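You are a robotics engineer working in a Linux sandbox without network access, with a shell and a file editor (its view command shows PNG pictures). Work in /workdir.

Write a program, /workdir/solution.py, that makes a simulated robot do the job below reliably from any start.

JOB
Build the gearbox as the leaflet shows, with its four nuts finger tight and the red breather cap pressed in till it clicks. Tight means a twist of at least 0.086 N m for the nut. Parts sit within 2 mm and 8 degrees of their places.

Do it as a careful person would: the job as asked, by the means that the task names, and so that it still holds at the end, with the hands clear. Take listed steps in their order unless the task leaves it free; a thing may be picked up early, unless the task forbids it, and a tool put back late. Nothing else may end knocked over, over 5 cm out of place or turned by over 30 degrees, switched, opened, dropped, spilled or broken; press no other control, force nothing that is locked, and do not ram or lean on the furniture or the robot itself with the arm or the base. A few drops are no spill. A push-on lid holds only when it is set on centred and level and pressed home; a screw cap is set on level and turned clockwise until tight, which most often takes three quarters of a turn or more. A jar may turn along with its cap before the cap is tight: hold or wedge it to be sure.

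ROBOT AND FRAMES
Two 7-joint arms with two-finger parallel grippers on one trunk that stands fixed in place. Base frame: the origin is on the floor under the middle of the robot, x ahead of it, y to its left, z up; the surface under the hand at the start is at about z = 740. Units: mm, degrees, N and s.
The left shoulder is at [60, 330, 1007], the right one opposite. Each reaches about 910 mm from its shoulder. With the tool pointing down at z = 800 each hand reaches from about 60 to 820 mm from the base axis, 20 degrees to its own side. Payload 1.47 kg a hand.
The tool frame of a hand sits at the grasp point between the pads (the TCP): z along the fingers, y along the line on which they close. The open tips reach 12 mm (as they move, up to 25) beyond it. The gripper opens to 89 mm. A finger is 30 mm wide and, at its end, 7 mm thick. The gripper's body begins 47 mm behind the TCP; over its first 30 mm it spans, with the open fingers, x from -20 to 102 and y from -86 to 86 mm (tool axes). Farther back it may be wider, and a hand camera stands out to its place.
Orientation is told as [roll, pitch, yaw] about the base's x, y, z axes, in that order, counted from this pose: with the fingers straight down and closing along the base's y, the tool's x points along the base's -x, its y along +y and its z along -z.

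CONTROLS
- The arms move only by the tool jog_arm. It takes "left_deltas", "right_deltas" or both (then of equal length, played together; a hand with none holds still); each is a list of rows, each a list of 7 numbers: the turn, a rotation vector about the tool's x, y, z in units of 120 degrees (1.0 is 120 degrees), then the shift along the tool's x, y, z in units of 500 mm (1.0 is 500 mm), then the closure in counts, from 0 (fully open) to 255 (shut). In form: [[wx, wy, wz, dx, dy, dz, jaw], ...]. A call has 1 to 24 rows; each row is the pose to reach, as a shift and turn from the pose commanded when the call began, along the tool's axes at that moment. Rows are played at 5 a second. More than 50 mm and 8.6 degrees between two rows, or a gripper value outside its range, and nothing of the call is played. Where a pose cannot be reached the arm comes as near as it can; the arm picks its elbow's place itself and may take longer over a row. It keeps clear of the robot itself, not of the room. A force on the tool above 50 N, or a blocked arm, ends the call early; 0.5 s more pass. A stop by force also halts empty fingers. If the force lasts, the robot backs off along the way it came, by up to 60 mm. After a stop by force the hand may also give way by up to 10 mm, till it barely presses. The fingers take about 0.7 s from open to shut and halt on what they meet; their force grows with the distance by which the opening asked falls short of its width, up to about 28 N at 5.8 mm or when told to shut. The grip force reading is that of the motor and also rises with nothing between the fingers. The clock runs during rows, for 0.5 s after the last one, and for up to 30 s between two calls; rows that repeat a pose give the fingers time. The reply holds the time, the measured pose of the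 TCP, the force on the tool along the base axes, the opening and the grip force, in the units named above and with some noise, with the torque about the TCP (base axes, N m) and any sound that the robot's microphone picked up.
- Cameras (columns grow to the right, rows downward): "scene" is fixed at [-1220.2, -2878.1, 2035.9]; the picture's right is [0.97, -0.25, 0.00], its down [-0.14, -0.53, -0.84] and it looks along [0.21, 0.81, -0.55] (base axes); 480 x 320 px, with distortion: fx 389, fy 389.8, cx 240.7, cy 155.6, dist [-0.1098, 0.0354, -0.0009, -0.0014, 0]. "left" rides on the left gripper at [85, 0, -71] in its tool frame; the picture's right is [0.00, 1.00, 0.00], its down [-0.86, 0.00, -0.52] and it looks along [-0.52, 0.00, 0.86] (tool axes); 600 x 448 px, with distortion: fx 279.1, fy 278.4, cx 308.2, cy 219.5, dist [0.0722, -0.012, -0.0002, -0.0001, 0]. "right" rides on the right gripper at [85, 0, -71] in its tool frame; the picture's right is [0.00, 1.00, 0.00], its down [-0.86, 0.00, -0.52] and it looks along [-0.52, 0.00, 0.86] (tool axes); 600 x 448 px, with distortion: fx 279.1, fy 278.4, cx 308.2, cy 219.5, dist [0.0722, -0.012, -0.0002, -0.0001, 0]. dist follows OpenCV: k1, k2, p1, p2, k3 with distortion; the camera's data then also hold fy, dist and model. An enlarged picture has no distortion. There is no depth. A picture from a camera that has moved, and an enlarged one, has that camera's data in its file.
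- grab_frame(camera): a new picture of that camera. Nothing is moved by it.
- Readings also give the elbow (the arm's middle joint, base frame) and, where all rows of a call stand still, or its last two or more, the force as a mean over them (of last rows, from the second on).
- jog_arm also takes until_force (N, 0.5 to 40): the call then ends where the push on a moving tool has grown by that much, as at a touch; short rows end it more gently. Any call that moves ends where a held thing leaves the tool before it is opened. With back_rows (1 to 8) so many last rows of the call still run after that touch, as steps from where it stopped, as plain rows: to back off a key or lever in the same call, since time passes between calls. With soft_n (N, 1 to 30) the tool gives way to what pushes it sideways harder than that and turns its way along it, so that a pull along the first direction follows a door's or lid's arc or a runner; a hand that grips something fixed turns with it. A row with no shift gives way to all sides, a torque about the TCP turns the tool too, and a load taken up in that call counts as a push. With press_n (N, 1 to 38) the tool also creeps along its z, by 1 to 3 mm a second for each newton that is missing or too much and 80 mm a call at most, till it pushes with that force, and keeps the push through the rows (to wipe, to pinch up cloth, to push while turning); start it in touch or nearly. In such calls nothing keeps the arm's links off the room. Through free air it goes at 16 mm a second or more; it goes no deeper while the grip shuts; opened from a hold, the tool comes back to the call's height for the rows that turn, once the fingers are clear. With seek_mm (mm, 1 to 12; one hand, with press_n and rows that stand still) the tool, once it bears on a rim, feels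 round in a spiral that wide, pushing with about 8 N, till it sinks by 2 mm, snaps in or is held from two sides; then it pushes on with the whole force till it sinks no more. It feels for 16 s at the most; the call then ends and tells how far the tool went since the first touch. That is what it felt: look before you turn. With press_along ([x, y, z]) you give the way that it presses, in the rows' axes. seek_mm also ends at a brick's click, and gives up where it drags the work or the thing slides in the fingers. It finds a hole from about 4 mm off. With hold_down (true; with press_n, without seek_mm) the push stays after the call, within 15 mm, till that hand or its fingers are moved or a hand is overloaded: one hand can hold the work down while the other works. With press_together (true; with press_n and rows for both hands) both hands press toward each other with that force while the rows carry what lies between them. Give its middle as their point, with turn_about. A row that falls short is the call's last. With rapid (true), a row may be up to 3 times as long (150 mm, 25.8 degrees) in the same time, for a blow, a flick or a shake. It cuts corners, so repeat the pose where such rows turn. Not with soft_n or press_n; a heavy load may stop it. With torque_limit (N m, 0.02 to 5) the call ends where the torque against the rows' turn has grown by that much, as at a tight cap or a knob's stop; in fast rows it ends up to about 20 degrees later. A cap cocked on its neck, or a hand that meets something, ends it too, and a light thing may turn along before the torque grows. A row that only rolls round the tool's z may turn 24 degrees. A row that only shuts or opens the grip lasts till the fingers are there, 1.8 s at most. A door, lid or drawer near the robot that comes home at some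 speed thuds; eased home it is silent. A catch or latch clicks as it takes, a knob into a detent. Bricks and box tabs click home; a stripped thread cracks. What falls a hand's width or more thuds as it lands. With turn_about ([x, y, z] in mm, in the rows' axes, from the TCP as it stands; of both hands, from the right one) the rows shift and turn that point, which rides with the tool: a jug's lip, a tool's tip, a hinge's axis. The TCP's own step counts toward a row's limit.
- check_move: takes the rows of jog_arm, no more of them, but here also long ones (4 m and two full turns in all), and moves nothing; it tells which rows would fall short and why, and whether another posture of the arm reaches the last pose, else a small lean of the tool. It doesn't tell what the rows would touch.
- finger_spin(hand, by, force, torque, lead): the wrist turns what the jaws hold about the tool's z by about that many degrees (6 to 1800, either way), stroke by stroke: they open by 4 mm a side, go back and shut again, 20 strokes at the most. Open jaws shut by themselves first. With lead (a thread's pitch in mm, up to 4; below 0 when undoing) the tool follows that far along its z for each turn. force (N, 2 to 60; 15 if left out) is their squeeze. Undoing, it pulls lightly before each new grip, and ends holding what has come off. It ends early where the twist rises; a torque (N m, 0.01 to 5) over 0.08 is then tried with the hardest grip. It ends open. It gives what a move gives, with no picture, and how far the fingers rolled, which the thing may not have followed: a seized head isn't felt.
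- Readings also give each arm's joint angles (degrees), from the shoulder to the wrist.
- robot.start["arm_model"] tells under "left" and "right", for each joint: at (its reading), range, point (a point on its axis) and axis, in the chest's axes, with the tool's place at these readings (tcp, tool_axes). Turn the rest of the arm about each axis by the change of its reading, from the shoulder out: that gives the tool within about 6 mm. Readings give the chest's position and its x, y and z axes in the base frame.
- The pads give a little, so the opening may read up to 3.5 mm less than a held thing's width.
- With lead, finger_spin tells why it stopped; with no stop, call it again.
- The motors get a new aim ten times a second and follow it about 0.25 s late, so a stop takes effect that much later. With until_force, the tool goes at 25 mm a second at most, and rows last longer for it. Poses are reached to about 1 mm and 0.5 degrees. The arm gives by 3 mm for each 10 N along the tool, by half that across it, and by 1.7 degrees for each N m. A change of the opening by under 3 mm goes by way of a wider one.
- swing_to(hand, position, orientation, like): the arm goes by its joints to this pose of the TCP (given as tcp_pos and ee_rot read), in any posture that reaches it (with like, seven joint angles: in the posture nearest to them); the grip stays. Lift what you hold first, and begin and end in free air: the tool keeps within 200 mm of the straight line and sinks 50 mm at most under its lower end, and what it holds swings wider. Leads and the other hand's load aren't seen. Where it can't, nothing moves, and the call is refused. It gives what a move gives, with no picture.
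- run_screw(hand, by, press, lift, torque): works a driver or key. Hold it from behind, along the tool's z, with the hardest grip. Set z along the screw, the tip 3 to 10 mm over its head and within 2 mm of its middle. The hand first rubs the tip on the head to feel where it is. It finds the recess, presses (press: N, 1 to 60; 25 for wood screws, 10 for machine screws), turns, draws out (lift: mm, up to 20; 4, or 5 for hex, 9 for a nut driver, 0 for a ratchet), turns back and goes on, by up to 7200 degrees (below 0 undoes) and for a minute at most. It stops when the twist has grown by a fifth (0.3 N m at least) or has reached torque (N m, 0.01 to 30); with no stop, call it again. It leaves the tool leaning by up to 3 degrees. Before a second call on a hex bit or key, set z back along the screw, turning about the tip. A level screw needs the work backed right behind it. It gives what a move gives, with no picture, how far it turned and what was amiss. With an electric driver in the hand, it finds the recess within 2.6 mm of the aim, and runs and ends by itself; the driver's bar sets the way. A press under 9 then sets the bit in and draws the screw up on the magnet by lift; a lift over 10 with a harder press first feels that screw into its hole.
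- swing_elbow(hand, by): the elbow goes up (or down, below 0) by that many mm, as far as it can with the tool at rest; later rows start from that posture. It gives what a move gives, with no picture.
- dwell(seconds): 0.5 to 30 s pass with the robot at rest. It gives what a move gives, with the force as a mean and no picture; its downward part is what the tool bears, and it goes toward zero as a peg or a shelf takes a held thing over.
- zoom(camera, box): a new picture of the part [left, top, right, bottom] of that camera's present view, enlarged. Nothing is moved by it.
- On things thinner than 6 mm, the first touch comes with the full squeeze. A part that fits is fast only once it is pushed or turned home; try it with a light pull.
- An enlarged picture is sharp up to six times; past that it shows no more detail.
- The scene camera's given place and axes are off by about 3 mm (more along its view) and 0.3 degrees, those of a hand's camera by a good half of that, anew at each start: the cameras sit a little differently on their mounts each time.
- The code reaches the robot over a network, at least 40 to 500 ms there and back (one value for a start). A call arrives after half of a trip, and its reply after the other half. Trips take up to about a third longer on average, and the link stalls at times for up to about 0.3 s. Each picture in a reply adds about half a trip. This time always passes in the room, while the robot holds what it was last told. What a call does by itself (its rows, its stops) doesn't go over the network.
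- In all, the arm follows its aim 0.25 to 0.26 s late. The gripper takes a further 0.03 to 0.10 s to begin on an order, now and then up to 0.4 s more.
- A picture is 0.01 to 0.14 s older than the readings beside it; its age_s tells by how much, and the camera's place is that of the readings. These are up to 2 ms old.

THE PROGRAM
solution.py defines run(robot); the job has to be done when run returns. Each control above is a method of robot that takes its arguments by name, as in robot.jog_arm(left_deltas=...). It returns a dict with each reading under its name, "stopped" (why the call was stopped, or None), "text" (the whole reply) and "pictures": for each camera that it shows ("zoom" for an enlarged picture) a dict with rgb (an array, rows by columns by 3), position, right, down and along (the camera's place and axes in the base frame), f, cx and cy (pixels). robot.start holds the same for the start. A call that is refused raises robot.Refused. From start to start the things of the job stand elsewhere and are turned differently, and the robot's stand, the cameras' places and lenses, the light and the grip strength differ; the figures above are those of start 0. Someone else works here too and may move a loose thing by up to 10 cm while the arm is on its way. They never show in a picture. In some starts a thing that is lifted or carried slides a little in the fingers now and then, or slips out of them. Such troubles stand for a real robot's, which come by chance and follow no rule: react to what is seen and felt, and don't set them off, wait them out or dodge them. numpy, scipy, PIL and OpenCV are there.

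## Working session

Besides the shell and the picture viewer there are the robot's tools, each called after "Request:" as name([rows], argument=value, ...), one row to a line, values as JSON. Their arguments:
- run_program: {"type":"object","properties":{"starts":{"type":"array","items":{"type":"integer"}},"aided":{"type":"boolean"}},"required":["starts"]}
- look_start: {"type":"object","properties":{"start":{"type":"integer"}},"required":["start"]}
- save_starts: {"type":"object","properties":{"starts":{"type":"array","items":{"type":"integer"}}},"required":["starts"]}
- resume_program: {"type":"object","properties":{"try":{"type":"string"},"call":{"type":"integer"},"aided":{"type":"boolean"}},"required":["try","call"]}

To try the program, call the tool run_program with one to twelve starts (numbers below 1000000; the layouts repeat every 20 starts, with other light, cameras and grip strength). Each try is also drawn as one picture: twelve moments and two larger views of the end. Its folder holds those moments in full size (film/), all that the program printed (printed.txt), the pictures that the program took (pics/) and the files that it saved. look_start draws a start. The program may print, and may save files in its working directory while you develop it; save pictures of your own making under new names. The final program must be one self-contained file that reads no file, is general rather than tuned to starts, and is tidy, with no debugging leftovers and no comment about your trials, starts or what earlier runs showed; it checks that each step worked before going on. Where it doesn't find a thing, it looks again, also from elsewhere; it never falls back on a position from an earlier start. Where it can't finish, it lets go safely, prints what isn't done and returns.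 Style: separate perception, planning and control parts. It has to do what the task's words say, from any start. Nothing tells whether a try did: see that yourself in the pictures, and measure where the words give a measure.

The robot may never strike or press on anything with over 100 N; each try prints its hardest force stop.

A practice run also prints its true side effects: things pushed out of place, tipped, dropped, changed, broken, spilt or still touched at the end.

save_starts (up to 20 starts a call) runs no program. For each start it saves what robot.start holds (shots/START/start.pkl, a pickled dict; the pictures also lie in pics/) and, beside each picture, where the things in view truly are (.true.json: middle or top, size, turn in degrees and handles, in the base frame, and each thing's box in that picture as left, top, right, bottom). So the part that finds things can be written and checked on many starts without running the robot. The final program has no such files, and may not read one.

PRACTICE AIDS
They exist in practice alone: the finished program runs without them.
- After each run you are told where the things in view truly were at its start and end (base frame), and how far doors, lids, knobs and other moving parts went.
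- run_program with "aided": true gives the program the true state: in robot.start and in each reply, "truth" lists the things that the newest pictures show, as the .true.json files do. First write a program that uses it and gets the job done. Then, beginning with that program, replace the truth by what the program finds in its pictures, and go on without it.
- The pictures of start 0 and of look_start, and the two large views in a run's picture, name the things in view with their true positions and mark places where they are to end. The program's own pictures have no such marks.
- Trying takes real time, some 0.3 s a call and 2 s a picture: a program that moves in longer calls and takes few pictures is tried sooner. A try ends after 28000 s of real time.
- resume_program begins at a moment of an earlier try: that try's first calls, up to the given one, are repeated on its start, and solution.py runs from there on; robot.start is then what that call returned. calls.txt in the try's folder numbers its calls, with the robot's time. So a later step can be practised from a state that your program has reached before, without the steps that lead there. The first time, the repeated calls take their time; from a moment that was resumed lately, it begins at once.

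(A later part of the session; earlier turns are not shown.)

```bash
cd /workdir && cat src/d_planning.py
```

```text
# ======================================================================================
# Planning
# ======================================================================================

TRAVEL_HEIGHT = BENCH_HEIGHT + 112.0    # clear of every part, wherever it may have been put
PICK_PLAYS = (12.0, 5.0)                # how much wider than a part the fingers come down on it
RELEASE_PLAY = 4.0
STROKE = 120.0                          # the turn given to a nut between two grips
REACH = 628.0                           # from the shoulder to the wrist's middle joint
EASY_LEAN = 35                          # what the wrist can do at any yaw
UPRIGHT = 4.0                           # the lean up to which a part counts as standing


class Bench:
    """What is known to stand on the bench."""

    def __init__(self, case, slots):
        self.case, self.slots = case, slots
        self.origin = case.placed       # where the case stood when the bench was first seen
        self.furniture = {BACK_OF_BENCH: Thing(BACK_OF_BENCH, self.origin)}
        self.loose = []
        self.fitted = {}
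        self.mishaps = []               # the hand poses in which the present step went wrong

    def solids(self, but=None):
        things = [self.case, *self.furniture.values(), *self.loose, *self.fitted.values()]
        return solids_of(thing for thing in things if thing is not but)

    @property
    def cover(self):
        return next((thing for thing in self.fitted.values() if thing.kind is COVER), None)

    def open_slots(self, kind=None):
        return [slot for slot in self.slots
                if slot not in self.fitted and kind in (slot.kind, None)]

    def missing(self):
        """The kinds of the parts that are neither fitted nor known to lie anywhere."""
        wanted = Counter(slot.kind for slot in self.open_slots())
        wanted -= Counter(thing.kind for thing in self.loose)
        return sorted(wanted.elements(), key=lambda kind: -kind.extent)

    def move_gearbox(self, change):
        for thing in (self.case, *self.fitted.values()):
            thing.placed = change @ thing.placed

    def home(self, slot):
        """The frame of a part that sits in its slot; the cover has some play on the studs."""
        base = self.cover if self.cover and slot.kind is not NUT else self.case
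        return base.placed @ frame((*slot.point, BENCH_HEIGHT + slot.home - base.position[2]))

    def depth_left(self, slot, thing):
        """How far a part that has entered a slot is from home; infinite where it isn't in."""
        home = self.home(slot)
        entered = (thing.kind is slot.kind and apart(thing.placed, home) < 3
                   and lean(thing.placed) < 15 and thing.position[2] < BENCH_HEIGHT + slot.entry + 1)
        return thing.position[2] - home[2, 3] if entered else np.inf

    def parts_for(self, slot):
        """The loose parts that may fill a slot, the nearest first."""
        others = [other for other in self.open_slots(slot.kind) if other.point != slot.point]
        parts = [thing for thing in self.loose if thing.kind is slot.kind
                 and all(self.depth_left(other, thing) > 10 for other in others)]
        return sorted(parts, key=lambda thing: apart(thing.placed, self.home(slot)))

    def nests(self, kind):
        """The frames in which a part would sit in or round something else."""
        frames = [raised(self.home(slot), by) for slot in self.open_slots(kind)[:4]
                  for by in np.arange(0, slot.entry - slot.home, 3)]
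        if kind in SHAFTS:
            frames += [self.furniture[BLOCK].placed @ frame(socket) for socket in BLOCK_SOCKETS]
        return frames

    def hiding_places(self):
        """The places at which a part may lie on or against something, near the mishaps first."""
        things = [self.cover or self.case, self.furniture[BLOCK], *self.loose]
        places = [apply(thing.placed, (0, y, min(thing.kind.height, 35))) for thing in things
                  for y in ((-50, 50) if thing.kind.radius > 60 else (0,))]
        places += [np.r_[pose[:2], BENCH_HEIGHT + 15] for pose in self.mishaps]
        near = [pose[:2] for pose in self.mishaps] or [self.case.position[:2]]
        return sorted(places, key=lambda place: np.linalg.norm(near - place[:2], axis=1).min())

    def goals(self, slot):
        """The frames, one as good as another, to which the fingers bring a slot's part."""
        kind, home = slot.kind, self.home(slot)
        if kind is BEARING:
            return turned(raised(home, slot.ring - slot.home - BEARING.grip_height + 0.5), 10)
        if kind in (NUT, CAP):
            return turned(home, 10)
        if slot.shaft:
            return meshing_goals(kind, home, self.fitted[slot.shaft], self.fitted.get(slot.mate))
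        return [home] if kind is COVER else turned(home @ frame(yaw=90), kind.look_period)


def turned(placed, step):
    return [placed @ frame(yaw=turn) for turn in np.arange(0, 359, step)]


def meshing_goals(kind, home, shaft, mate):
    """The frames in which a gear goes onto its shaft's hexagon and between its mate's teeth."""
    seat = frame(home[:3, 3])
    if mate is None:
        return turned(seat @ frame(yaw=heading(shaft.placed)), 60)
    offset = shaft.position - mate.position
    toward = np.degrees(np.arctan2(offset[1], offset[0]))
    (number, phase), (mate_number, mate_phase) = TEETH[kind], TEETH[mate.kind]
    mate_at = (toward - heading(mate.placed)) * mate_number / 360 - mate_phase
    yaws = toward + 180 - (0.5 - mate_at + phase + np.arange(number)) * 360 / number
    return [seat @ frame(yaw=yaw) for yaw in yaws
            if abs(wrap(yaw - heading(shaft.placed), 60)) < 3]


# ---- Poses and routes of a hand ------------------------------------------------------

class Shape:
    """The outer points of a hand and of what it holds, in the tool frame."""

    def __init__(self, opening, held=None):
        self.fingers = np.vstack([solid.skin(5) for solid in finger_solids(opening)])
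        self.body = np.vstack([solid.skin(14) for solid in body_solids(opening)])
        load = [solid.skin(14) for solid in held.solids] if held else []
        self.points = np.vstack([self.fingers, self.body, *load])

    def gaps(self, pose, solids):
        """How near the shape comes to each of the solids that are close by."""
        points = apply(tool_frame(pose), self.points)
        low, high, gaps = points.min(axis=0), points.max(axis=0), [30.0]
        for solid in solids:
            middle, extent = solid.placed[:3, 3], np.abs(solid.placed[:3, :3]) @ solid.half + 30
            if (middle + extent > low).all() and (middle - extent < high).all():
                near = points[(np.abs(points - middle) < extent).all(axis=1)]
                gaps.append(solid.distance(near).min(initial=30.0))
        return np.array(gaps)

    def hovering(self, pose):
        """The pose straight above this one in which all of the shape is at travel height."""
        return above(pose, TRAVEL_HEIGHT - apply(tool_frame(pose), self.points)[:, 2].min())


empty_hand = lru_cache(Shape)


def easy_yaw(side, position):
    """The yaw in the middle of what the wrist can do over this place."""
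    return bearing_from_shoulder(side, position) + 135.0 * SIDE_SIGN[side]


def hand_pose(side, tool):
    return tool_pose(tool, easy_yaw(side, tool[:3, 3]))


def strain(side, pose):
    """How awkward a pose is for an arm; infinite where it is out of reach."""
    axis = tool_frame(pose)[:3, 2]
    flange = pose[:3] - 247.0 * axis - shoulder(side)
    stretch = np.linalg.norm(flange - 76.0 * unit(flange - (flange @ axis) * axis))
    twist = SIDE_SIGN[side] * (pose[5] - easy_yaw(side, pose))
    least, most = (-60, 0) if pose[4] > EASY_LEAN + 7 else (-140, 140)
    if stretch > REACH or np.linalg.norm(flange) < 200 or not least <= twist <= most:
        return np.inf
    return (twist / 80) ** 4 + ((stretch - 400) / 200) ** 4 + stretch / 200


def within_reach(side, pose):
    """The pose, drawn toward the shoulder as far as it takes to reach it with ease."""
    inward = np.r_[-spokes(bearing_from_shoulder(side, pose)), 0, 0, 0]
    return next((pose + by * inward for by in range(0, 200, 10)
                 if np.isfinite(strain(side, pose + (by - 10) * inward))), pose)


def pose_cost(side, pose, shape, solids):
    cost = max(strain(side, pose), strain(side, shape.hovering(pose)))
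    if np.isinf(cost):
        return cost
    gaps = shape.gaps(pose, solids)
    return cost + np.sum(30 * np.exp(-gaps / 3)) if gaps.min() > 0 else np.inf


def viewpoints(side, target, solids):
    """Three poses from which a hand's camera sees a place from directions far apart."""
    options = []
    for turn, back, aside in product(range(-120, 121, 30), (45, 125), (-130, 0, 130)):
        yaw = easy_yaw(side, target) + turn
        eye = apply(frame(target, yaw), (-back, aside, 240))
        pose = np.r_[apply(frame(eye, yaw) @ FINGERS_DOWN, -CAMERA_MOUNT[:3, 3]), 0, 0, yaw]
        hidden = room_at(np.linspace(target, eye, 40)[3:], solids).min() < 0
        cost = pose_cost(side, pose, empty_hand(FULL_OPENING), solids) + 15 * hidden
        options.append((min(cost, 1000), eye, pose))
    chosen = [min(options, key=itemgetter(0))]
    for _ in range(2):
        chosen.append(max(options, key=lambda option: min(
            230, *(np.linalg.norm(option[1] - eye) for _, eye, _ in chosen)) - 8 * option[0]))
    return sorted((pose for cost, _, pose in chosen if cost < 1000), key=itemgetter(5))


def steps_between(start, end, shift, turn):
    """How many steps of this shift and turn lie between two poses."""
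    return max(np.linalg.norm(end[:3] - start[:3]) / shift,
               np.abs(end[3:] - start[3:]).sum() / turn)


def plan_route(side, start, end, shape, solids):
    """Waypoints that lead up, across and down again, round or over what is in the way."""
    eased = [np.r_[pose[:4], min(pose[4], EASY_LEAN), pose[5]] for pose in (start, end)]
    floor = max(start[2], end[2], *(shape.hovering(pose)[2] for pose in (start, *eased, end)))
    solids = [solid for solid in solids if solid.hull(0)[:, 2].max() > TRAVEL_HEIGHT - 15]
    best, widest = None, -np.inf
    for rise, retreat in ((0, 0), (0, 60), (50, 0), (50, 60), (50, 130), (120, 60), (200, 60)):
        route = [above(pose, floor + rise - pose[2]) for pose in (start, *eased, end)]
        if retreat:
            front = max(start[0], end[0]) - 2 * retreat
            route[2:2] = [np.r_[min(pose[0], front), pose[1:]] for pose in route[1:3]]
        if best and any(np.isinf(strain(side, pose)) for pose in route):
            continue
        gap = min(shape.gaps(pose, solids).min() for a, b in zip(route, route[1:])
                  for pose in np.linspace(a, b, int(steps_between(a, b, 25, 12)) + 2))
        if gap > widest + 1:
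            best, widest = route + [end], gap
        if gap > 20:
            break
    return best


def screwed(pose, centre, turn):
    """The pose after the hand has followed a nut clockwise round its stud by this turn."""
    position = centre + apply(frame(yaw=-turn), pose[:3] - centre) - UP * THREAD_PITCH * turn / 360
    return np.r_[position, pose[3:5], pose[5] - turn]


# ---- Grips and transfers -------------------------------------------------------------

@dataclass(eq=False)
class Grip:
    """A way to hold a part."""
    kind: Kind
    tool: np.ndarray        # the tool's frame in that of the part
    width: float
    rest: np.ndarray        # the part's frame over a spot of the bench when it is let go there
    cost: float = 0.0

    def turned(self, turn):
        axis = pinch_axis(self.kind)
        change = axis @ frame(yaw=turn) @ np.linalg.inv(axis)
        return replace(self, tool=change @ self.tool, rest=self.rest @ frame(yaw=-turn))


def pinch_axis(kind):
    """The frame about which the fingers close on a part: the cover's is its middle boss."""
    return frame((*SEATS[1], 0), 90) if kind is COVER else frame()


def grip_turns(kind):
    """The turns at which a standing part is taken: a hexagon by its flats, the cover crosswise."""
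    if kind is COVER:
        return (0, -12, 12, 180, 168, 192)
    return range(0, 360, 60 if kind in (NUT, SHORT_SHAFT, LONG_SHAFT) else 10)


@lru_cache
def fitting_grips(kind):
    """The grips from straight above in which a part is fitted.

    A nut is taken near an edge of the pads, so that they can turn it close to a boss.
    """
    tips = pinch_axis(kind) @ frame(UP * kind.grip_height) @ FINGERS_DOWN
    tools = [tips @ frame((offset, 0, -tip_reach(kind.grip_width)))
             for offset in ((-7, 7) if kind is NUT else (0,))]
    return [Grip(kind, tool, kind.grip_width, frame()).turned(turn)
            for turn in grip_turns(kind) for tool in tools]


def will_stand(kind, rest):
    """Whether a part that is let go in this frame settles onto its foot."""
    return min(lean(rest), 180 - lean(rest) if kind.reversible else 180) < kind.righting + 1


def best_rest(kind, tool, tilt, shape):
    """The best way to put a part down from a tilted grip, and its cost: standing, or else lying."""
    outline = np.vstack([solid.hull(0) for solid in kind.solids])
    best = (None, np.inf)
    for pitch in range(-EASY_LEAN, 76, 5):
        rest = frame(pitch=pitch - tilt)
        rest = raised(rest, -apply(rest, outline)[:, 2].min())
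        if will_stand(kind, rest):
            cost = (pitch / 25) ** 2 + min(lean(rest), 180 - lean(rest)) / 2
        elif kind is not COVER and 60 < lean(rest) < 101:
            cost = (pitch / 25) ** 2 + abs(lean(rest) - 80) + 100
        else:
            continue
        if (cost < best[1] and apply(rest @ tool, shape.fingers)[:, 2].min() > 1
                and apply(rest @ tool, shape.body)[:, 2].min() > 7):
            best = (rest, cost)
    return best


@lru_cache
def tilted_grips(kind, tilt):
    """The grips in which the hand is pitched by so much against the part, the best first."""
    grips, axis = [], pinch_axis(kind)
    for (width, bottom, top), offset, depth in product(kind.handles, (0, -5, 5, -10, 10),
                                                       (-1, 0, 1.5, 3, 5, 8, 14)):
        tip, shape = tip_reach(width), empty_hand(width)
        tool = (axis @ frame(UP * (bottom + top) / 2, 0, tilt) @ FINGERS_DOWN
                @ frame((offset, 0, depth - tip)))
        x, _, z = apply(np.linalg.inv(tool) @ axis, np.outer(np.linspace(bottom, top, 20), UP)).T
        hold = np.clip(np.minimum(15 - np.abs(x), tip - z), 0, 5).mean() * min(top - bottom, 12)
        points = apply(tool, empty_hand(width + 2).points)
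        if hold > 6 and min(solid.distance(points).min() for solid in kind.solids) > 0.8:
            rest, cost = best_rest(kind, tool, tilt, shape)
            if rest is not None:
                grips.append(Grip(kind, tool, width, rest, cost + 150 / hold + width / 10))
    return sorted(grips, key=lambda grip: grip.cost)


def relay_grips(thing):
    """The grips by which a hand can take a part from above, however the part lies."""
    kind, grips = thing.kind, []
    turns = grip_turns(kind) if lean(thing.placed) < 20 or kind is COVER else range(0, 360, 5)
    for turn, tilt in product(turns, range(-180, 180, 5)):
        hand = thing.placed @ pinch_axis(kind) @ frame(yaw=turn, pitch=tilt)
        roll = abs(90 - lean(hand @ frame(roll=90)))
        if lean(hand) < EASY_LEAN + 1 and roll < 20:
            options = []
            for grip in tilted_grips(kind, tilt):
                grip = grip.turned(turn)
                tips = apply(thing.placed @ grip.tool, empty_hand(grip.width).fingers)
                room = room_at(tips, []).min()
                grip.cost += lean(hand) / 4 + roll / 2 + 8 / max(room, 1)
                options += [grip] if room > 1.1 else []
                if len(options) == 6:
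                    break
            grips += options
    return grips


def best_placing(side, grip, goals, solids, stroke=0.0):
    """Of goals that are as good as each other, the one that suits the hand best, and its cost."""
    shape = empty_hand(grip.width + RELEASE_PLAY)
    costs = [max(pose_cost(side, screwed(hand_pose(side, goal @ grip.tool), goal[:3, 3], turn),
                           shape, solids) for turn in np.arange(0, stroke + 1, 30))
             for goal in goals]
    return goals[int(np.argmin(costs))], min(costs)


def stroke_of(kind):
    return STROKE if kind is NUT else 0.0


@dataclass
class Transfer:
    """How a part is picked up, and where it may go then."""
    side: str
    grip: Grip
    pose: np.ndarray
    opening: float
    cost: float
    stops: list = None      # where it is put down on its way; None where it goes to its slot


def picks(bench, thing, grips, solids):
    """Yields the ways to pick a part up with one of the grips, the best first."""
    queue = []
    for side, grip in product(SIDE_SIGN, grips):
        pose = hand_pose(side, thing.placed @ grip.tool)
        failures = sum(steps_between(pose, failed, 15, 25) < 1 for failed in bench.mishaps)
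        for rank, play in enumerate(PICK_PLAYS):
            cost = grip.cost + 40 * (rank + failures)
            queue.append((cost + strain(side, pose), len(queue), False,
                          Transfer(side, grip, pose, grip.width + play, cost)))
    heapify(queue)
    while queue and np.isfinite(queue[0][0]):
        _, number, checked, pick = heappop(queue)
        if checked:
            yield pick
        else:
            pick.cost += pose_cost(pick.side, pick.pose, empty_hand(pick.opening), solids)
            heappush(queue, (pick.cost, number, True, pick))


def plan_fitting(bench, thing, goals, solids):
    """The transfer that takes a standing part straight to one of its goals, if there is one."""
    if lean(thing.placed) > UPRIGHT:
        return None
    plans, options = [], picks(bench, thing, fitting_grips(thing.kind), solids)
    for pick in options:
        pick.cost += best_placing(pick.side, pick.grip, goals, solids, stroke_of(thing.kind))[1]
        if np.isfinite(pick.cost):
            plans.append(pick)
        if len(plans) * len(goals) >= 60:
            break
    return min(plans, key=lambda plan: plan.cost, default=None)


def free_spots(bench, kind, solids):
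    """Places on the bench with room for a part and the fingers, the handiest first."""
    grid = np.stack(np.meshgrid(np.arange(280, 700, 20), np.arange(-500, 501, 20)), -1)
    points = np.c_[grid.reshape(-1, 2), np.full(grid.size // 2, BENCH_HEIGHT)]
    room = np.min([solid.distance(points + 5 * UP) for solid in solids], axis=0)
    room -= kind.radius * 1.15
    good = (room > 25) & on_bench(bench.origin, points, max(kind.radius + 30, 80))
    costs = np.linalg.norm(points[:, :2] - (400, 0), axis=1) - 5 * np.minimum(room, 60)
    spots = []
    for point in points[good][np.argsort(costs[good])]:
        if all(apart(frame(point), spot) > 70 for spot in spots):
            spots.append(frame(point))
    return spots


def rests_on(spots, grip):
    return [stop @ grip.rest for spot in spots for stop in turned(spot, 30)]


def plan_relay(bench, thing, goals, solids):
    """The transfer to a free spot from which the part can go on to a goal, if there is one."""
    def leads_on(placed):
        return plan_fitting(bench, Thing(thing.kind, placed), goals, solids)

    spots = free_spots(bench, thing.kind, solids)[:12]
    if thing.kind is COVER:
        stops = [stop for spot in spots for stop in turned(spot, 30)]
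        stops = list(islice(filter(leads_on, stops), 20))
    else:
        spots = list(islice(filter(leads_on, spots), 4))
    for pick in islice(picks(bench, thing, relay_grips(thing), solids), 60):
        pick.stops = stops if thing.kind is COVER else rests_on(spots, pick.grip)
        if pick.stops and np.isfinite(best_placing(pick.side, pick.grip, pick.stops, solids)[1]):
            return pick
    return None


def plan_transfer(bench, thing, slot):
    task = (bench, thing, bench.goals(slot), bench.solids(but=thing))
    return plan_fitting(*task) or plan_relay(*task)


def plan_return(bench, thing, slot):
    """How a hand gets back at a part that has entered its slot and isn't fast there yet."""
    kind, plans = slot.kind, []
    goals = bench.goals(slot)
    if kind is NUT:
        goals = turned(frame(bench.home(slot)[:3, 3], heading(thing.placed)), 60)
    for side, grip in product(SIDE_SIGN, fitting_grips(kind)[:2]):
        goal, cost = best_placing(side, grip, goals, bench.solids(but=thing), stroke_of(kind))
        pose = hand_pose(side, raised(goal, max(thing.position[2] - goal[2, 3], 0)) @ grip.tool)
        plans.append(Transfer(side, grip, pose, grip.width + PICK_PLAYS[-1], cost))
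    return min(plans, key=lambda plan: plan.cost)
```

```bash
cd /workdir && cat src/e_control.py
```

```text
# ======================================================================================
# Control
# ======================================================================================

TIGHT = 0.12    # N m; the job's 0.086 with a margin for the noise of the readings


class Setback(Exception):
    """A step went wrong in a way that another attempt may mend."""


class Arm:
    """One arm with its gripper and its camera."""

    PARKED_JOINTS = [-20.0, -25.0, 0.0, 135.0, 0.0, 70.0, -110.0]

    def __init__(self, robot, side):
        self.robot, self.side = robot, side
        self.reading = robot.start
        self.lens = View(robot.start["pictures"][side])
        self.mount_error, self.bias, self.bench_colour = np.zeros(6), np.zeros(3), None
        position = self.read("tcp_pos")
        self.aim = np.r_[position, 0, 0, bearing_from_shoulder(side, position)
                         + SIDE_SIGN[side] * (self.read("joint angles")[6] + 180)]
        self.aim, self.fixes = self.pose, 1     # the commanded pose, and the readings behind it
        self.asked_opening = FULL_OPENING
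        self.held, self.grip = None, None       # the thing in the fingers, in the tool frame
        self.clicks = 0
        self.parked = False

    def call(self, control, **arguments):
        try:
            return getattr(self.robot, control)(**arguments)
        except self.robot.Refused as refusal:
            raise Setback(f"the {self.side} arm refused: {refusal}") from refusal

    def read(self, name):
        return np.array(self.reading[f"{self.side}_{name}"], float)

    @property
    def pose(self):
        angles = self.read("ee_rot")
        return np.r_[self.read("tcp_pos"), angles[:2], self.aim[5] + wrap(angles[2] - self.aim[5])]

    @property
    def tool(self):
        return tool_frame(self.pose)

    @property
    def opening(self):
        return float(self.read("width"))

    @property
    def shape(self):
        return Shape(self.grip.width, self.held) if self.held else empty_hand(self.asked_opening)

    @property
    def load(self):
        """The held thing where it now is."""
        return Thing(self.held.kind, self.tool @ self.held.placed)

    def bringing(self, goal):
        """The pose that brings the held thing to this frame."""
        return tool_pose(goal @ np.linalg.inv(self.held.placed), self.aim[5])

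    def twist_about(self, centre):
        """The torque (N m) with which something resists a clockwise turn about this upright."""
        lever = (self.pose[:3] - centre) / 1000
        return float(self.read("ft_torque")[2] + np.cross(lever, self.read("wrist_force"))[2])

    def play(self, poses, openings=None, **options):
        """Sends the poses as the rows of one call; tells whether they were all played."""
        base, rows = tool_frame(self.aim), []
        openings = openings or [self.asked_opening] * len(poses)
        for pose, opening in zip(poses, openings):
            change = change_between(base, tool_frame(pose))
            closure = 255 * (1 - opening / FULL_OPENING)
            rows.append(np.r_[change[3:] / 120, change[:3] / 500, closure].tolist())
        self.reading = self.call("jog_arm", **{f"{self.side}_deltas": rows}, **options)
        self.asked_opening, self.parked = openings[-1], False
        self.clicks += "snap" in self.reading["text"].partition("heard")[2]
        stopped, short = self.reading["stopped"], "short by" in self.reading["text"]
        if short or "press_n" in options or (stopped and "asked" not in stopped):
            self.lose_aim()
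        elif stopped:
            way = np.vstack([np.linspace(a, b, 60) for a, b in zip([self.aim, *poses], poses)])
            self.aim = way[np.argmin(np.linalg.norm(way - self.pose, axis=1))]
        else:
            self.aim = poses[-1]
        if self.held and self.opening < 0.5 * self.grip.width:
            name, self.held = self.held.kind.name, None
            raise Setback(f"the {name} slipped out of the fingers")
        return not (stopped or short)

    def lose_aim(self):
        self.aim, self.fixes = self.pose, 0

    def go(self, waypoints, pace=40.0):
        """Goes through free air, each leg starting and ending softly; tells whether it arrived."""
        poses, start = [], self.aim
        for end in waypoints:
            steps = steps_between(start, end, pace, 8.0)
            if steps > 0.002:
                speeds = np.r_[0.3, 0.7, np.ones(int(max(np.ceil(steps - 2), 0))), 0.7, 0.3]
                speeds = speeds if steps > 0.3 else np.ones(1)
                poses += [start + (end - start) * t for t in np.cumsum(speeds) / speeds.sum()]
            start = end
        poses += [start] * 2
        for chunk in np.array_split(np.array(poses), np.ceil(len(poses) / 21)):
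            played = self.play(chunk)
            if self.reading["stopped"]:
                raise Setback(f"the {self.side} arm {self.reading['stopped']}")
            if not played or np.abs(change_between(tool_frame(self.aim), self.tool)).max() > 5:
                note('SHORT', self.side, chunk[-1], self.pose - chunk[-1])  #dbg
                self.lose_aim()
                return False
        note('move', self.side, self.aim, 'miss', self.pose - self.aim)  #dbg
        self.fixes += 1
        self.aim = self.aim + (self.pose - self.aim) / min(self.fixes, 5)
        return True

    def move(self, pose):
        if not any(self.go([pose]) for _ in range(2)):
            raise Setback(f"the {self.side} arm fell short of its pose")

    def travel(self, pose, solids):
        if not any(self.go(plan_route(self.side, self.aim, pose, self.shape, solids))
                   for _ in range(3)):
            raise Setback(f"the {self.side} arm fell short of its pose")

    def rise(self):
        """Goes straight up to travel height, as far as the arm can."""
        top = self.shape.hovering(self.aim)
        if top[2] > self.aim[2]:
            self.go([top], pace=20.0)

    def feel_to(self, pose, force, pace=5.0):
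        """Goes straight to a pose unless it meets something; tells whether it got there."""
        count = int(np.ceil(steps_between(self.aim, pose, pace, 3.0)))
        poses = np.linspace(self.aim, pose, int(np.clip(count, 1, 22)) + 1)[1:]
        return self.play([*poses, pose, pose], until_force=force)

    def stay(self, rows=1, **options):
        self.play([self.aim] * rows, **options)

    def open_to(self, opening):
        self.play([self.aim], [min(opening, FULL_OPENING)])

    def release(self, play=RELEASE_PLAY):
        self.held = None
        self.open_to(max(self.grip.width if self.grip else 0, self.opening) + play)

    def park(self, solids):
        """Takes the arm out of the other's way and puts its elbow back in its usual place."""
        if self.parked:
            return
        sign = SIDE_SIGN[self.side]
        pose = np.array([380.0, 450.0 * sign, 1000.0, 0.0, 0.0, 90.0 * sign])
        if solids:
            clear = np.r_[min(self.aim[0], 480), self.aim[1], 980, 0, 0, self.aim[5]]
            self.go(plan_route(self.side, self.aim, within_reach(self.side, clear), self.shape,
                               solids))
        try:
            self.reading = self.call("swing_to", hand=self.side, position=pose[:3].tolist(),
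                                     orientation=pose[3:].tolist(), like=self.PARKED_JOINTS)
            self.aim, self.fixes = pose, 3
        except Setback:
            self.travel(pose, solids)
        self.parked = True

    def wide_view(self):
        picture = self.call("grab_frame", camera=self.side)["pictures"][self.side]
        return View(picture, self.mount_error, self.bias).mask_hand(self.opening)

    def close_view(self, solids, margin):
        """An enlarged picture that takes in these solids."""
        corners = np.vstack([solid.hull(margin) for solid in solids])
        pixels = self.lens.project(apply(self.lens.tool @ np.linalg.inv(self.tool), corners))
        whole = np.array(self.lens.clear.shape[::-1])
        low, high = np.clip(pixels.min(axis=0), 0, whole), np.clip(pixels.max(axis=0), 0, whole)
        size = whole * max(((high - low) / whole).max(), 1 / 6)
        corner = np.clip((low + high - size) / 2, 0, whole - size)
        window = np.round(np.r_[corner, corner + size]).astype(int).tolist()
        picture = self.call("zoom", camera=self.side, box=window)["pictures"]["zoom"]
        return View(picture, self.mount_error, self.bias, self.bench_colour)


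def insert(arm, goal):
    """Lowers the held part to its goal; where it catches, it wriggles and feels its way in."""
    kind, pose = arm.held.kind, arm.bringing(goal)
    near_enough = 1.6 if kind in (BEARING, NUT, CAP) else 4.5
    swing = 1 if kind is COVER else 5
    wriggle = np.array([[0.8 * np.cos(a), 0.8 * np.sin(a), 0, 0, 0, swing * np.sin(a / 2)]
                        for a in np.linspace(0, 4 * np.pi, 17)])
    for attempt in range(4):
        arm.feel_to(np.r_[arm.aim[:2], pose[2] - 0.7, arm.aim[3:]], 9 if attempt else 5, 3)
        note('insert', arm.pose - pose, arm.read('wrist_force'), bool(arm.reading['stopped']))  #dbg
        if arm.pose[2] - pose[2] < (near_enough if attempt else 1.6):
            return True
        if attempt == 1:
            arm.play([*(arm.aim + wriggle), arm.aim], press_n=5)
        elif attempt == 2:
            arm.stay(4, press_n=8, seek_mm=3)
    return kind is NUT and arm.pose[2] - pose[2] < 4.5


def push_home(arm, top, opening):
    """Pushes a part that has been let go down to this height with the fingertips, if it goes."""
    arm.move(above(arm.aim, 14))
    arm.open_to(opening)
    pose = np.r_[top[:2], top[2] + tip_reach(opening), 0, 0, arm.aim[5]]
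    arm.move(np.r_[pose[:2], arm.aim[2], pose[3:]])
    for depth, force in ((2, 14), (4, 22), (7, 32)):
        arm.feel_to(above(pose, -depth), force, 2)
        note('push home', arm.pose - pose, arm.read('wrist_force'), bool(arm.reading['stopped']))  #dbg
        if arm.pose[2] - pose[2] < 0.7:
            return True
    return arm.pose[2] - pose[2] < 1.3


def click_in(arm):
    """Presses the held cap into its hole until it is heard to click."""
    for force in (12, 18):
        if not arm.clicks:
            arm.stay(8, press_n=force)
            note('press', force, arm.load.position, arm.read('wrist_force'), arm.clicks)  #dbg


def tighten(arm, centre):
    """Turns a nut that has begun to resist on in small steps; tells whether it got tight."""
    start = arm.aim
    for turn in range(3, 31, 3):
        arm.play([screwed(start, centre, turn)] * 2)
        twists = [arm.twist_about(centre)]
        while len(twists) < 5 and np.mean(twists) > TIGHT - 0.01:
            arm.stay()
            twists.append(arm.twist_about(centre))
        note('   tighten', turn, np.array(twists), arm.opening)  #dbg
        if np.mean(twists) > TIGHT:
            return True
    return False


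def run_down(arm, nut):
    """Turns the gripped nut down its stud, stroke by stroke; tells whether it got tight."""
    centre = nut.position - (arm.pose - arm.aim)[:3]
    first, begin, foot = arm.aim, 0.0, min(nut.position[2] - BENCH_HEIGHT, THREAD_START)
    seat, open_wide = CASE_RIM + COVER_PLATE, NUT.grip_width + 6
    for _ in range(28):
        start = arm.aim
        turns = np.linspace(0, STROKE - begin, 7 if foot > seat + 1.8 else 16)[1:]
        free = arm.play([screwed(start, centre, turn) for turn in turns], rapid=True,
                        torque_limit=0.1)
        note('stroke', foot, start[5] - arm.aim[5], arm.pose - arm.aim, arm.read('wrist_force'), arm.twist_about(centre), arm.opening, arm.reading['stopped'])  #dbg
        if (not free or arm.twist_about(centre) > 0.08) and tighten(arm, centre):
            return True
        foot = max(foot - THREAD_PITCH * (start[5] - arm.aim[5]) / 360, seat)
        reached = first[5] - arm.aim[5]
        begin = (reached + 5) % 60 - 5
        height = BENCH_HEIGHT + foot + NUT.grip_height + tip_reach(NUT.grip_width)
        back = [screwed(first, centre, turn) for turn in np.linspace(reached, begin, 8)[1:]]
        back = [above(pose, height - pose[2]) for pose in back]
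        arm.play([arm.aim, *back, back[-1], back[-1]], [open_wide] * 9 + [0], rapid=True)
        if arm.opening < NUT.grip_width / 2:
            break
    return False
```

```bash
cd /workdir && cat src/f_job.py
```

```text
# ======================================================================================
# The job
# ======================================================================================

ATTEMPTS = 8
GOOD_FIT, FAIR_FIT, POOR_FIT = 0.58, 0.42, 0.3
SURVEY_STATIONS = ((360, 470), (590, 400), (590, 110), (400, 30), (360, 270))
LOOK_ALIKES = ((NUT, PINION_SHAFT, SMALL_GEAR), (SHORT_SHAFT, LONG_SHAFT))


class Scout:
    """Moves the cameras about and keeps what is known of the bench up to date."""

    def __init__(self, robot):
        self.arms = {side: Arm(robot, side) for side in SIDE_SIGN}
        self.slots = leaflet_steps()
        self.bench = None
        self.surveys = 0

    def solids(self):
        return self.bench.solids() if self.bench else []

    def use(self, side):
        """Gives one arm the bench to itself."""
        for arm in self.arms.values():
            if arm.side != side:
                arm.park(self.solids())
        return self.arms.get(side)

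    def sides(self):
        """Both sides, that of the arm at work first."""
        return sorted(SIDE_SIGN, key=lambda side: self.arms[side].parked)

    def survey(self):
        """Looks all over the bench for the gearbox, the furniture and the parts."""
        stations = self.look_over_bench()
        views = list(stations)
        if self.bench is None:
            self.set_up(stations)
        bench = self.bench
        earlier, bench.loose = bench.loose, []
        bench.furniture[BLOCK] = find_block(views, bench.origin) or bench.furniture[BLOCK]
        if not self.track_gearbox(self.over_gearbox()):
            self.find_gearbox_anew(views)
        self.confirm(self.candidates(views, earlier), stations)
        if bench.missing():
            self.search_missing(views)
        note('SURVEYED', len(bench.loose), 'missing', [k.name for k in bench.missing()])  #dbg

    def look_over_bench(self):
        """Wide views of all the bench, from new places each time, with their arms and poses."""
        stations, shift = {}, 25 * spokes(137 * self.surveys) * (self.surveys > 0)
        self.surveys += 1
        for side in self.sides():
            arm, sign = self.use(side), SIDE_SIGN[side]
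            arm.park(self.solids())
            arm.open_to(FULL_OPENING)
            colours = []
            for x, y in SURVEY_STATIONS + shift[:2]:
                pose = within_reach(side, np.array([x, sign * y, 985, 0, 10, sign * 90.0]))
                arm.travel(pose, self.solids())
                view = arm.wide_view()
                stations[view] = (arm, pose)
                colours.append(bench_colour(view))
            arm.bench_colour = np.median(colours, axis=0)
        return stations

    def set_up(self, stations):
        """Finds the case, the leaflet and the block, and calibrates the cameras on the case."""
        views = list(stations)
        case = find_marked(views, CASE, (500, 0), 250)
        leaflet = case and find_leaflet(views, case.placed)
        block = case and find_block(views, case.placed)
        if not (leaflet and block):
            raise Setback("the case, the leaflet or the shaft block is not in sight")
        solids = solids_of([case, leaflet])
        first, second = (self.calibrate(side, case, solids) for side in self.sides())
        case.placed = first @ nudge(change_between(first, second) / 2)
        for view, (arm, _) in stations.items():
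            view.correct(arm.mount_error, arm.bias)
        self.bench = Bench(case, self.slots)
        self.bench.furniture.update({LEAFLET: leaflet, BLOCK: block})

    def calibrate(self, side, case, solids):
        """Calibrates a hand's camera; gives the frame of the case as that camera has it."""
        arm, views, tools = self.use(side), [], []
        rings = [cylinder(19, 0, CASE_RINGS, seat).moved(case.placed) for seat in SEATS]
        for turn, back, height in ((-90, 0, 130), (0, -60, 130), (0, 85, 130), (0, 0, 230),
                                   (90, 0, 130)):
            yaw = easy_yaw(side, case.position) + SIDE_SIGN[side] * turn
            pose = np.r_[case.position + spokes(yaw) * back + UP * height, 0, 0, yaw]
            arm.travel(within_reach(side, pose), solids)
            views.append(arm.close_view(rings, 12).mask_hand(arm.opening))
            tools.append(arm.tool)
        result = calibrate(views, tools, case.placed)
        arm.park(solids)
        if result is None:
            raise Setback(f"the {side} camera doesn't show the case clearly")
        arm.mount_error, arm.bias, placed = result
        note('cal', side, arm.mount_error, arm.bias, placed[:3, 3], heading(placed))  #dbg
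        return placed

    def candidates(self, views, earlier):
        """The parts that seem to stand on the bench, and those that stood there last time."""
        bench = self.bench
        sockets = [bench.furniture[BLOCK].placed @ frame(socket) for socket in BLOCK_SOCKETS[:2]]
        large = [] if bench.cover else [find_marked(views, COVER, (520, 100), 480)]
        if bench.open_slots(LONG_SHAFT):
            large += [Thing(LONG_SHAFT, socket) for socket in sockets]
        large = [thing for thing in large if thing]
        spotted = spot_in_all(views, bench.origin, bench.solids() + solids_of(large))
        things = [thing for thing in earlier if lean(thing.placed) < UPRIGHT]
        for thing in large + spotted:
            if thing.kind and all(apart(thing.placed, other.placed) > 10 for other in things):
                things.append(thing)
        return [thing for thing in things
                if all(apart(thing.placed, frame(pose[:3])) > 25 for pose in bench.mishaps)]

    def confirm(self, candidates, stations):
        """Takes a close look at each candidate from the station that shows it best."""
        solids = self.solids()
        best = {thing: best_view(stations, thing, solids) for thing in candidates}
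        for view, (arm, pose) in sorted(stations.items(), key=lambda item: item[1][0].parked):
            things = [thing for thing in candidates if best[thing] is view]
            if things:
                self.use(arm.side).travel(pose, solids)
            for thing in things:
                if self.inspect(arm, thing):
                    self.enlist(thing)

    def enlist(self, thing):
        """Adds a part to those that are known, unless it is one of them seen again."""
        if all(np.linalg.norm(thing.middle - other.middle) > 8 for other in self.bench.loose):
            self.bench.loose.append(thing)

    def inspect(self, arm, thing):
        """Looks closely at a standing part to see what and where it is; tells if it is there."""
        kinds = next((kinds for kinds in LOOK_ALIKES if thing.kind in kinds), [thing.kind])
        view = arm.close_view(thing.solids, 14)
        blockers = self.bench.solids(but=thing) + view.fingers(arm.opening)
        placed, fit, kind = max(((*locate(view, kind, thing.placed, 14, blockers), kind)
                                 for kind in kinds), key=FIT)
        note('inspect', kind.name, placed[:3, 3], heading(placed), 'moved', (placed[:3, 3] - thing.position)[:2], 'fit', fit)  #dbg
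        snap(view, kind, placed, 'inspect', blockers)  #dbg
        if fit > GOOD_FIT:
            thing.kind, thing.placed = kind, placed
        return fit > GOOD_FIT

    def search_missing(self, views):
        """Studies the patches that nothing accounts for, and the places that may hide a part."""
        bench, studied = self.bench, []
        patches = [thing.position + 15 * UP
                   for thing in spot_in_all(views, bench.origin, bench.solids())]
        hidden = bench.hiding_places()
        note('leads', [k.name for k in bench.missing()], np.round(patches).tolist())  #dbg
        for place in patches[:2] + hidden[:4] + patches[2:8] + hidden[4:]:
            if bench.missing() and all(np.linalg.norm((place - old)[:2]) > 35 for old in studied):
                self.study(place)
                studied.append(place)

    def look_round(self, solids, margin):
        """Enlarged views of some solids from several sides."""
        middle = np.mean([solid.placed[:3, 3] for solid in solids], axis=0)
        arm, views = self.use("left" if middle[1] > 0 else "right"), []
        arm.asked_opening = FULL_OPENING
        for pose in viewpoints(arm.side, middle, self.solids()):
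            arm.travel(pose, self.solids())
            views.append(arm.close_view(solids, margin).mask_hand(arm.opening))
        return views

    def study(self, place):
        """Looks for the missing parts round a place, however they may lie."""
        bench = self.bench
        views, absent = self.look_round([cylinder(65, -15, 35).moved(frame(place))], 0), []
        for kind in bench.missing() if len(views) > 1 else []:
            if kind in absent:
                continue
            placed, fit = locate_anyhow(views, kind, place, 60, bench.solids(), bench.nests(kind))
            thing = Thing(kind, placed)
            keep('study', views, kind, place, placed, fit, bench)  #dbg
            if fit > FAIR_FIT and len(closer := self.look_round(thing.solids, 10)) > 1:
                centre = thing.middle  #dbg
                thing.placed, fit = locate_anyhow(closer, kind, thing.middle, 12, bench.solids(),
                                                  [placed])
                keep('closer', closer, kind, centre, thing.placed, fit, bench)  #dbg
            if fit > GOOD_FIT:
                self.enlist(thing)
            else:
                absent.append(kind)

    def over_gearbox(self):
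        """Brings an empty hand over the gearbox."""
        arm = self.use(self.sides()[0])
        arm.asked_opening = FULL_OPENING
        pose = np.r_[self.bench.case.position + 135 * UP, 0, 0, 90 * SIDE_SIGN[arm.side]]
        arm.travel(within_reach(arm.side, pose), self.solids())
        return arm

    def track_gearbox(self, arm):
        """Looks where the case is now, for it stands loose; tells whether it was seen."""
        bench = self.bench
        top = bench.cover or bench.case
        view = arm.close_view(bench.case.solids[1:], 6)
        hand = view.fingers(arm.opening) + (arm.load.solids if arm.held else [])
        blockers = bench.solids(but=top) + hand
        guess, _ = search([view], top.kind, top.placed, 12, np.arange(-5, 5.1), 0.8, blockers)
        placed, fit = refine([view], top.kind, guess, blockers=blockers)
        note('track', top.kind.name, change_between(top.placed, placed)[[0, 1, 5]], fit)  #dbg
        snap(view, top.kind, placed, 'track', blockers)  #dbg
        if fit < POOR_FIT:
            return False
        bench.move_gearbox(placed @ np.linalg.inv(top.placed))
        if bench.cover:
            play = np.array([0.7, 0.7, 0.01, 0.01, 0.01, 0.4])
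            case, fit = refine([view], CASE, bench.case.placed, play,
                               bench.solids(but=bench.case) + hand)
            note('   studs', change_between(bench.case.placed, case)[[0, 1, 5]], fit)  #dbg
            if fit > POOR_FIT:
                bench.case.placed = case
        return True

    def find_gearbox_anew(self, views):
        """Follows a gearbox that has been moved far; one that is only hidden stays as known."""
        top = self.bench.cover or self.bench.case
        found = find_marked(views, top.kind, top.position, 130)
        if found:
            change = frame((*found.position[:2], top.position[2]), heading(found.placed))
            change = change @ np.linalg.inv(top.placed)
            self.bench.move_gearbox(change)
            if not self.track_gearbox(self.over_gearbox()):
                self.bench.move_gearbox(np.linalg.inv(change))

    def check_gearbox(self, slot):
        """Looks where the gearbox is, and how the parts that a gear must fit are turned."""
        arm = self.over_gearbox()
        self.track_gearbox(arm)
        for thing in (self.bench.fitted[other] for other in (slot.shaft, slot.mate) if other):
            view = arm.close_view(thing.solids, 6)
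            blockers = self.bench.solids(but=thing) + view.fingers(arm.opening)
            placed, fit = locate(view, thing.kind, thing.placed, 4, blockers)
            note('heading', thing.kind.name, wrap(heading(placed) - heading(thing.placed), thing.kind.look_period), fit)  #dbg
            snap(view, thing.kind, placed, 'heading', blockers)  #dbg
            if fit > GOOD_FIT:
                thing.placed = frame(thing.position, heading(placed))

    def check_hold(self, arm, likely):
        """Looks how the part sits in the fingers; tells whether that could be made out."""
        view = arm.close_view(arm.load.solids, 9)
        placed, fit = locate_held(view, arm.held, arm.grip.width, likely)
        snap(view, arm.held.kind, view.tool @ placed, 'hold', view.fingers(arm.grip.width + 0.8))  #dbg
        if fit > FAIR_FIT:
            arm.held.placed = placed
        return fit > FAIR_FIT

    def check_seated(self, arm, slot, turn):
        """Looks whether a part sits at home, from several sides if in doubt, and notes it."""
        thing = Thing(slot.kind, frame(self.bench.home(slot)[:3, 3], turn))
        views = [arm.close_view(thing.solids, 8)]
        hand = views[0].fingers(arm.opening)
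        for again in (False, True):
            if again:
                views, hand = self.look_round(thing.solids, 8) or views, []
            placed, fit = locate_seated(views, slot.kind, thing.placed, self.solids() + hand)
            note('verify', slot.name, change_between(thing.placed, placed), 'fit', fit)  #dbg
            snap(views[0], slot.kind, placed, 'verify', self.solids() + hand)  #dbg
            if fit > GOOD_FIT and abs(placed[2, 3] - thing.position[2]) < 2 and lean(placed) < 8:
                self.bench.fitted[slot] = Thing(slot.kind, frame(thing.position, heading(placed)))
                return
        raise Setback(f"the {slot.kind.name} doesn't sit right")


class Job(Scout):
    """Fits the parts one after the other."""

    def approach(self, plan):
        arm = self.use(plan.side)
        arm.asked_opening = min(plan.opening, FULL_OPENING)
        arm.travel(arm.shape.hovering(plan.pose), self.solids())
        return arm

    def choose(self, slot, parts):
        """The first of the parts that the fingers can get at, and the plan for it."""
        for thing in parts:
            plan = plan_transfer(self.bench, thing, slot)
            if plan:
                note('plan', thing.kind.name, plan.side, plan.pose, plan.opening, plan.cost, f'RELAY {lean(thing.placed):.0f}>{lean(plan.grip.rest):.0f}' if plan.stops else 'direct')  #dbg
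                return thing, plan
        raise Setback(f"no {slot.kind.name} is {'within reach' if parts else 'in sight'}")

    def fetch(self, slot):
        """Takes a part into a hand that can fit it, by way of the bench where it has to."""
        for _ in range(4):
            thing, plan = self.choose(slot, self.bench.parts_for(slot))
            if lean(thing.placed) < UPRIGHT:
                if not self.inspect(self.approach(plan), thing) or thing.kind is not slot.kind:
                    raise Setback(f"the {slot.kind.name} is no longer where it was")
                thing, plan = self.choose(slot, [thing])
            arm = self.approach(plan)
            self.pick_up(arm, thing, plan)
            if not plan.stops:
                return arm
            self.put_down(arm, plan.stops)
        raise Setback(f"no hand can bring the {slot.kind.name} to the case")

    def close_on(self, arm, plan):
        name = plan.grip.kind.name
        if not arm.feel_to(plan.pose, 4) and arm.pose[2] > plan.pose[2] + 1.5:
            raise Setback(f"the fingers met something on the way to the {name}")
        arm.grip = plan.grip
        arm.open_to(0)
        note('gripped', name, arm.opening, arm.read('gripper_force'), arm.pose - plan.pose)  #dbg
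        if abs(arm.opening - plan.grip.width + 1) > 3:
            raise Setback(f"the fingers missed the {name}")

    def pick_up(self, arm, thing, plan):
        kind = thing.kind
        self.close_on(arm, plan)
        held = np.linalg.inv(arm.tool) @ thing.placed
        held[1, 3] -= apply(held @ pinch_axis(kind), UP * kind.grip_height)[1]
        arm.held = Thing(kind, held)
        if not self.check_hold(arm, JUST_TAKEN) and not plan.stops:
            arm.release()
            raise Setback(f"the {kind.name} sits askew in the fingers")
        self.bench.loose.remove(thing)
        arm.rise()

    def carry(self, arm, goals, stroke=0.0):
        """Brings the held part over the best of the goals, and gives that goal."""
        goal, _ = best_placing(arm.side, arm.grip, goals, self.solids(), stroke)
        pose = hand_pose(arm.side, goal @ arm.grip.tool)
        note('carry', pose, _)  #dbg
        arm.travel(arm.shape.hovering(pose), self.solids())
        return goal

    def put_down(self, arm, stops):
        kind, stop = arm.held.kind, self.carry(arm, stops)
        if arm.feel_to(above(arm.bringing(stop), 22), 4):
            self.check_hold(arm, SAGGED if lean(arm.tool) > 170 else BETWEEN_PADS)
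            if arm.feel_to(above(arm.bringing(stop), 7), 4):
                arm.feel_to(above(arm.bringing(stop), -6), 2.5, 1.0)
        thing = arm.load
        note('put down', kind.name, thing.position - stop[:3, 3], lean(thing.placed), arm.read('wrist_force'))  #dbg
        arm.release()
        arm.release()
        arm.rise()
        place = np.r_[thing.middle[:2], BENCH_HEIGHT]
        if will_stand(kind, stop):
            self.bench.loose.append(Thing(kind, frame(place, heading(thing.placed))))
        else:
            self.study(place + 15 * UP)

    def enter(self, arm, slot):
        """Brings the held part into its slot, as far as the fingers take it."""
        bench, kind = self.bench, slot.kind
        short_of_home = {NUT: THREAD_START - slot.home, CAP: 4.0}.get(kind, 0.0)
        for _ in range(3):
            goal = self.carry(arm, bench.goals(slot), stroke_of(kind))
            before = bench.home(slot)
            if kind is not COVER and not self.track_gearbox(arm):
                raise Setback("the gearbox is no longer where it was")
            goal = bench.home(slot) @ np.linalg.inv(before) @ goal
            entry = raised(goal, BENCH_HEIGHT + slot.entry - goal[2, 3])
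            if not arm.feel_to(above(arm.bringing(entry), 18), 4):
                raise Setback(f"something is in the way of the {kind.name}")
            if not self.check_hold(arm, SAGGED) or lean(arm.held.placed) < 172:
                raise Setback(f"the {kind.name} has turned in the fingers")
            arm.move(above(arm.bringing(entry), 5))
            if insert(arm, raised(goal, short_of_home)):
                return
            arm.rise()
        raise Setback(f"the {kind.name} would not go in")

    def secure(self, arm, slot, thing):
        """Screws or presses home a part that has entered its slot, and lets go of it."""
        kind, fast = slot.kind, True
        top = apply(self.bench.home(slot), UP * kind.height)
        if kind is NUT:
            arm.held = None
            fast = run_down(arm, thing)
        elif kind is CAP and arm.held:
            click_in(arm)
        arm.release()
        if kind is BEARING:
            fast = push_home(arm, top, 15.0)
        elif kind is CAP and not arm.clicks:
            fast = push_home(arm, top, 2.0)
        arm.rise()
        if not fast:
            raise Setback(f"the {kind.name} did not get fast")
        self.check_seated(arm, slot, heading(thing.placed) if kind is not NUT else arm.aim[5])

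    def fit(self, slot):
        bench, kind = self.bench, slot.kind
        for arm in self.arms.values():
            arm.clicks = 0
        thing = next(iter(bench.parts_for(slot)), None)
        left = bench.depth_left(slot, thing) if thing else np.inf
        if kind in (BEARING, NUT, CAP) and np.isfinite(left):
            plan = plan_return(bench, thing, slot)
            arm = self.approach(plan)
            if kind is NUT:
                self.close_on(arm, plan)
            else:
                arm.feel_to(plan.pose, 4)
            self.secure(arm, slot, bench.loose.pop(bench.loose.index(thing)))
        elif left < 1.5:
            bench.fitted[slot] = bench.loose.pop(bench.loose.index(thing))
        else:
            if slot.shaft or kind is COVER:
                self.check_gearbox(slot)
            arm = self.fetch(slot)
            self.enter(arm, slot)
            self.secure(arm, slot, arm.load)

    def free_hands(self):
        """Puts down what a hand still holds, and takes the hands up."""
        for arm in self.arms.values():
            if arm.held:
                arm.rise()
                spots = free_spots(self.bench, arm.held.kind, self.solids())
                self.put_down(arm, rests_on(spots[:8], arm.grip))
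            elif not arm.parked:
                arm.release()
                arm.rise()

    def persist(self, slot):
        """Tries to fill a slot, with a new survey after each setback; tells whether it did."""
        for attempt in range(ATTEMPTS):
            try:
                if attempt or not self.bench:
                    self.free_hands()
                    self.survey()
                save_state(self)  #dbg
                self.fit(slot)
                self.bench.mishaps.clear()
                return True
            except Setback as setback:
                print(f"{slot.name}: {setback}")
                note('SETBACK', slot.name, setback)  #dbg
                if self.bench:
                    self.bench.mishaps += [arm.pose for arm in self.arms.values() if not arm.parked]
                    save_state(self)  #dbg
        return False

    def withdraw(self):
        """Leaves the bench with empty hands."""
        for _ in range(3):
            try:
                self.free_hands()
                self.use(None)
                return
            except Setback as setback:
                print(f"withdrawing: {setback}")

    def build(self):
        for number, slot in enumerate(self.slots):
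            if self.bench and slot in self.bench.fitted: continue  #dbg
            if not self.persist(slot):
                print("Not done:", ", ".join(slot.name for slot in self.slots[number:]))
                break
        else:
            print("The gearbox is built: the nuts are tight and the breather cap is home.")
        self.withdraw()


def run(robot):
    robot = Logged(robot)  #dbg
    Job(robot).build()
```

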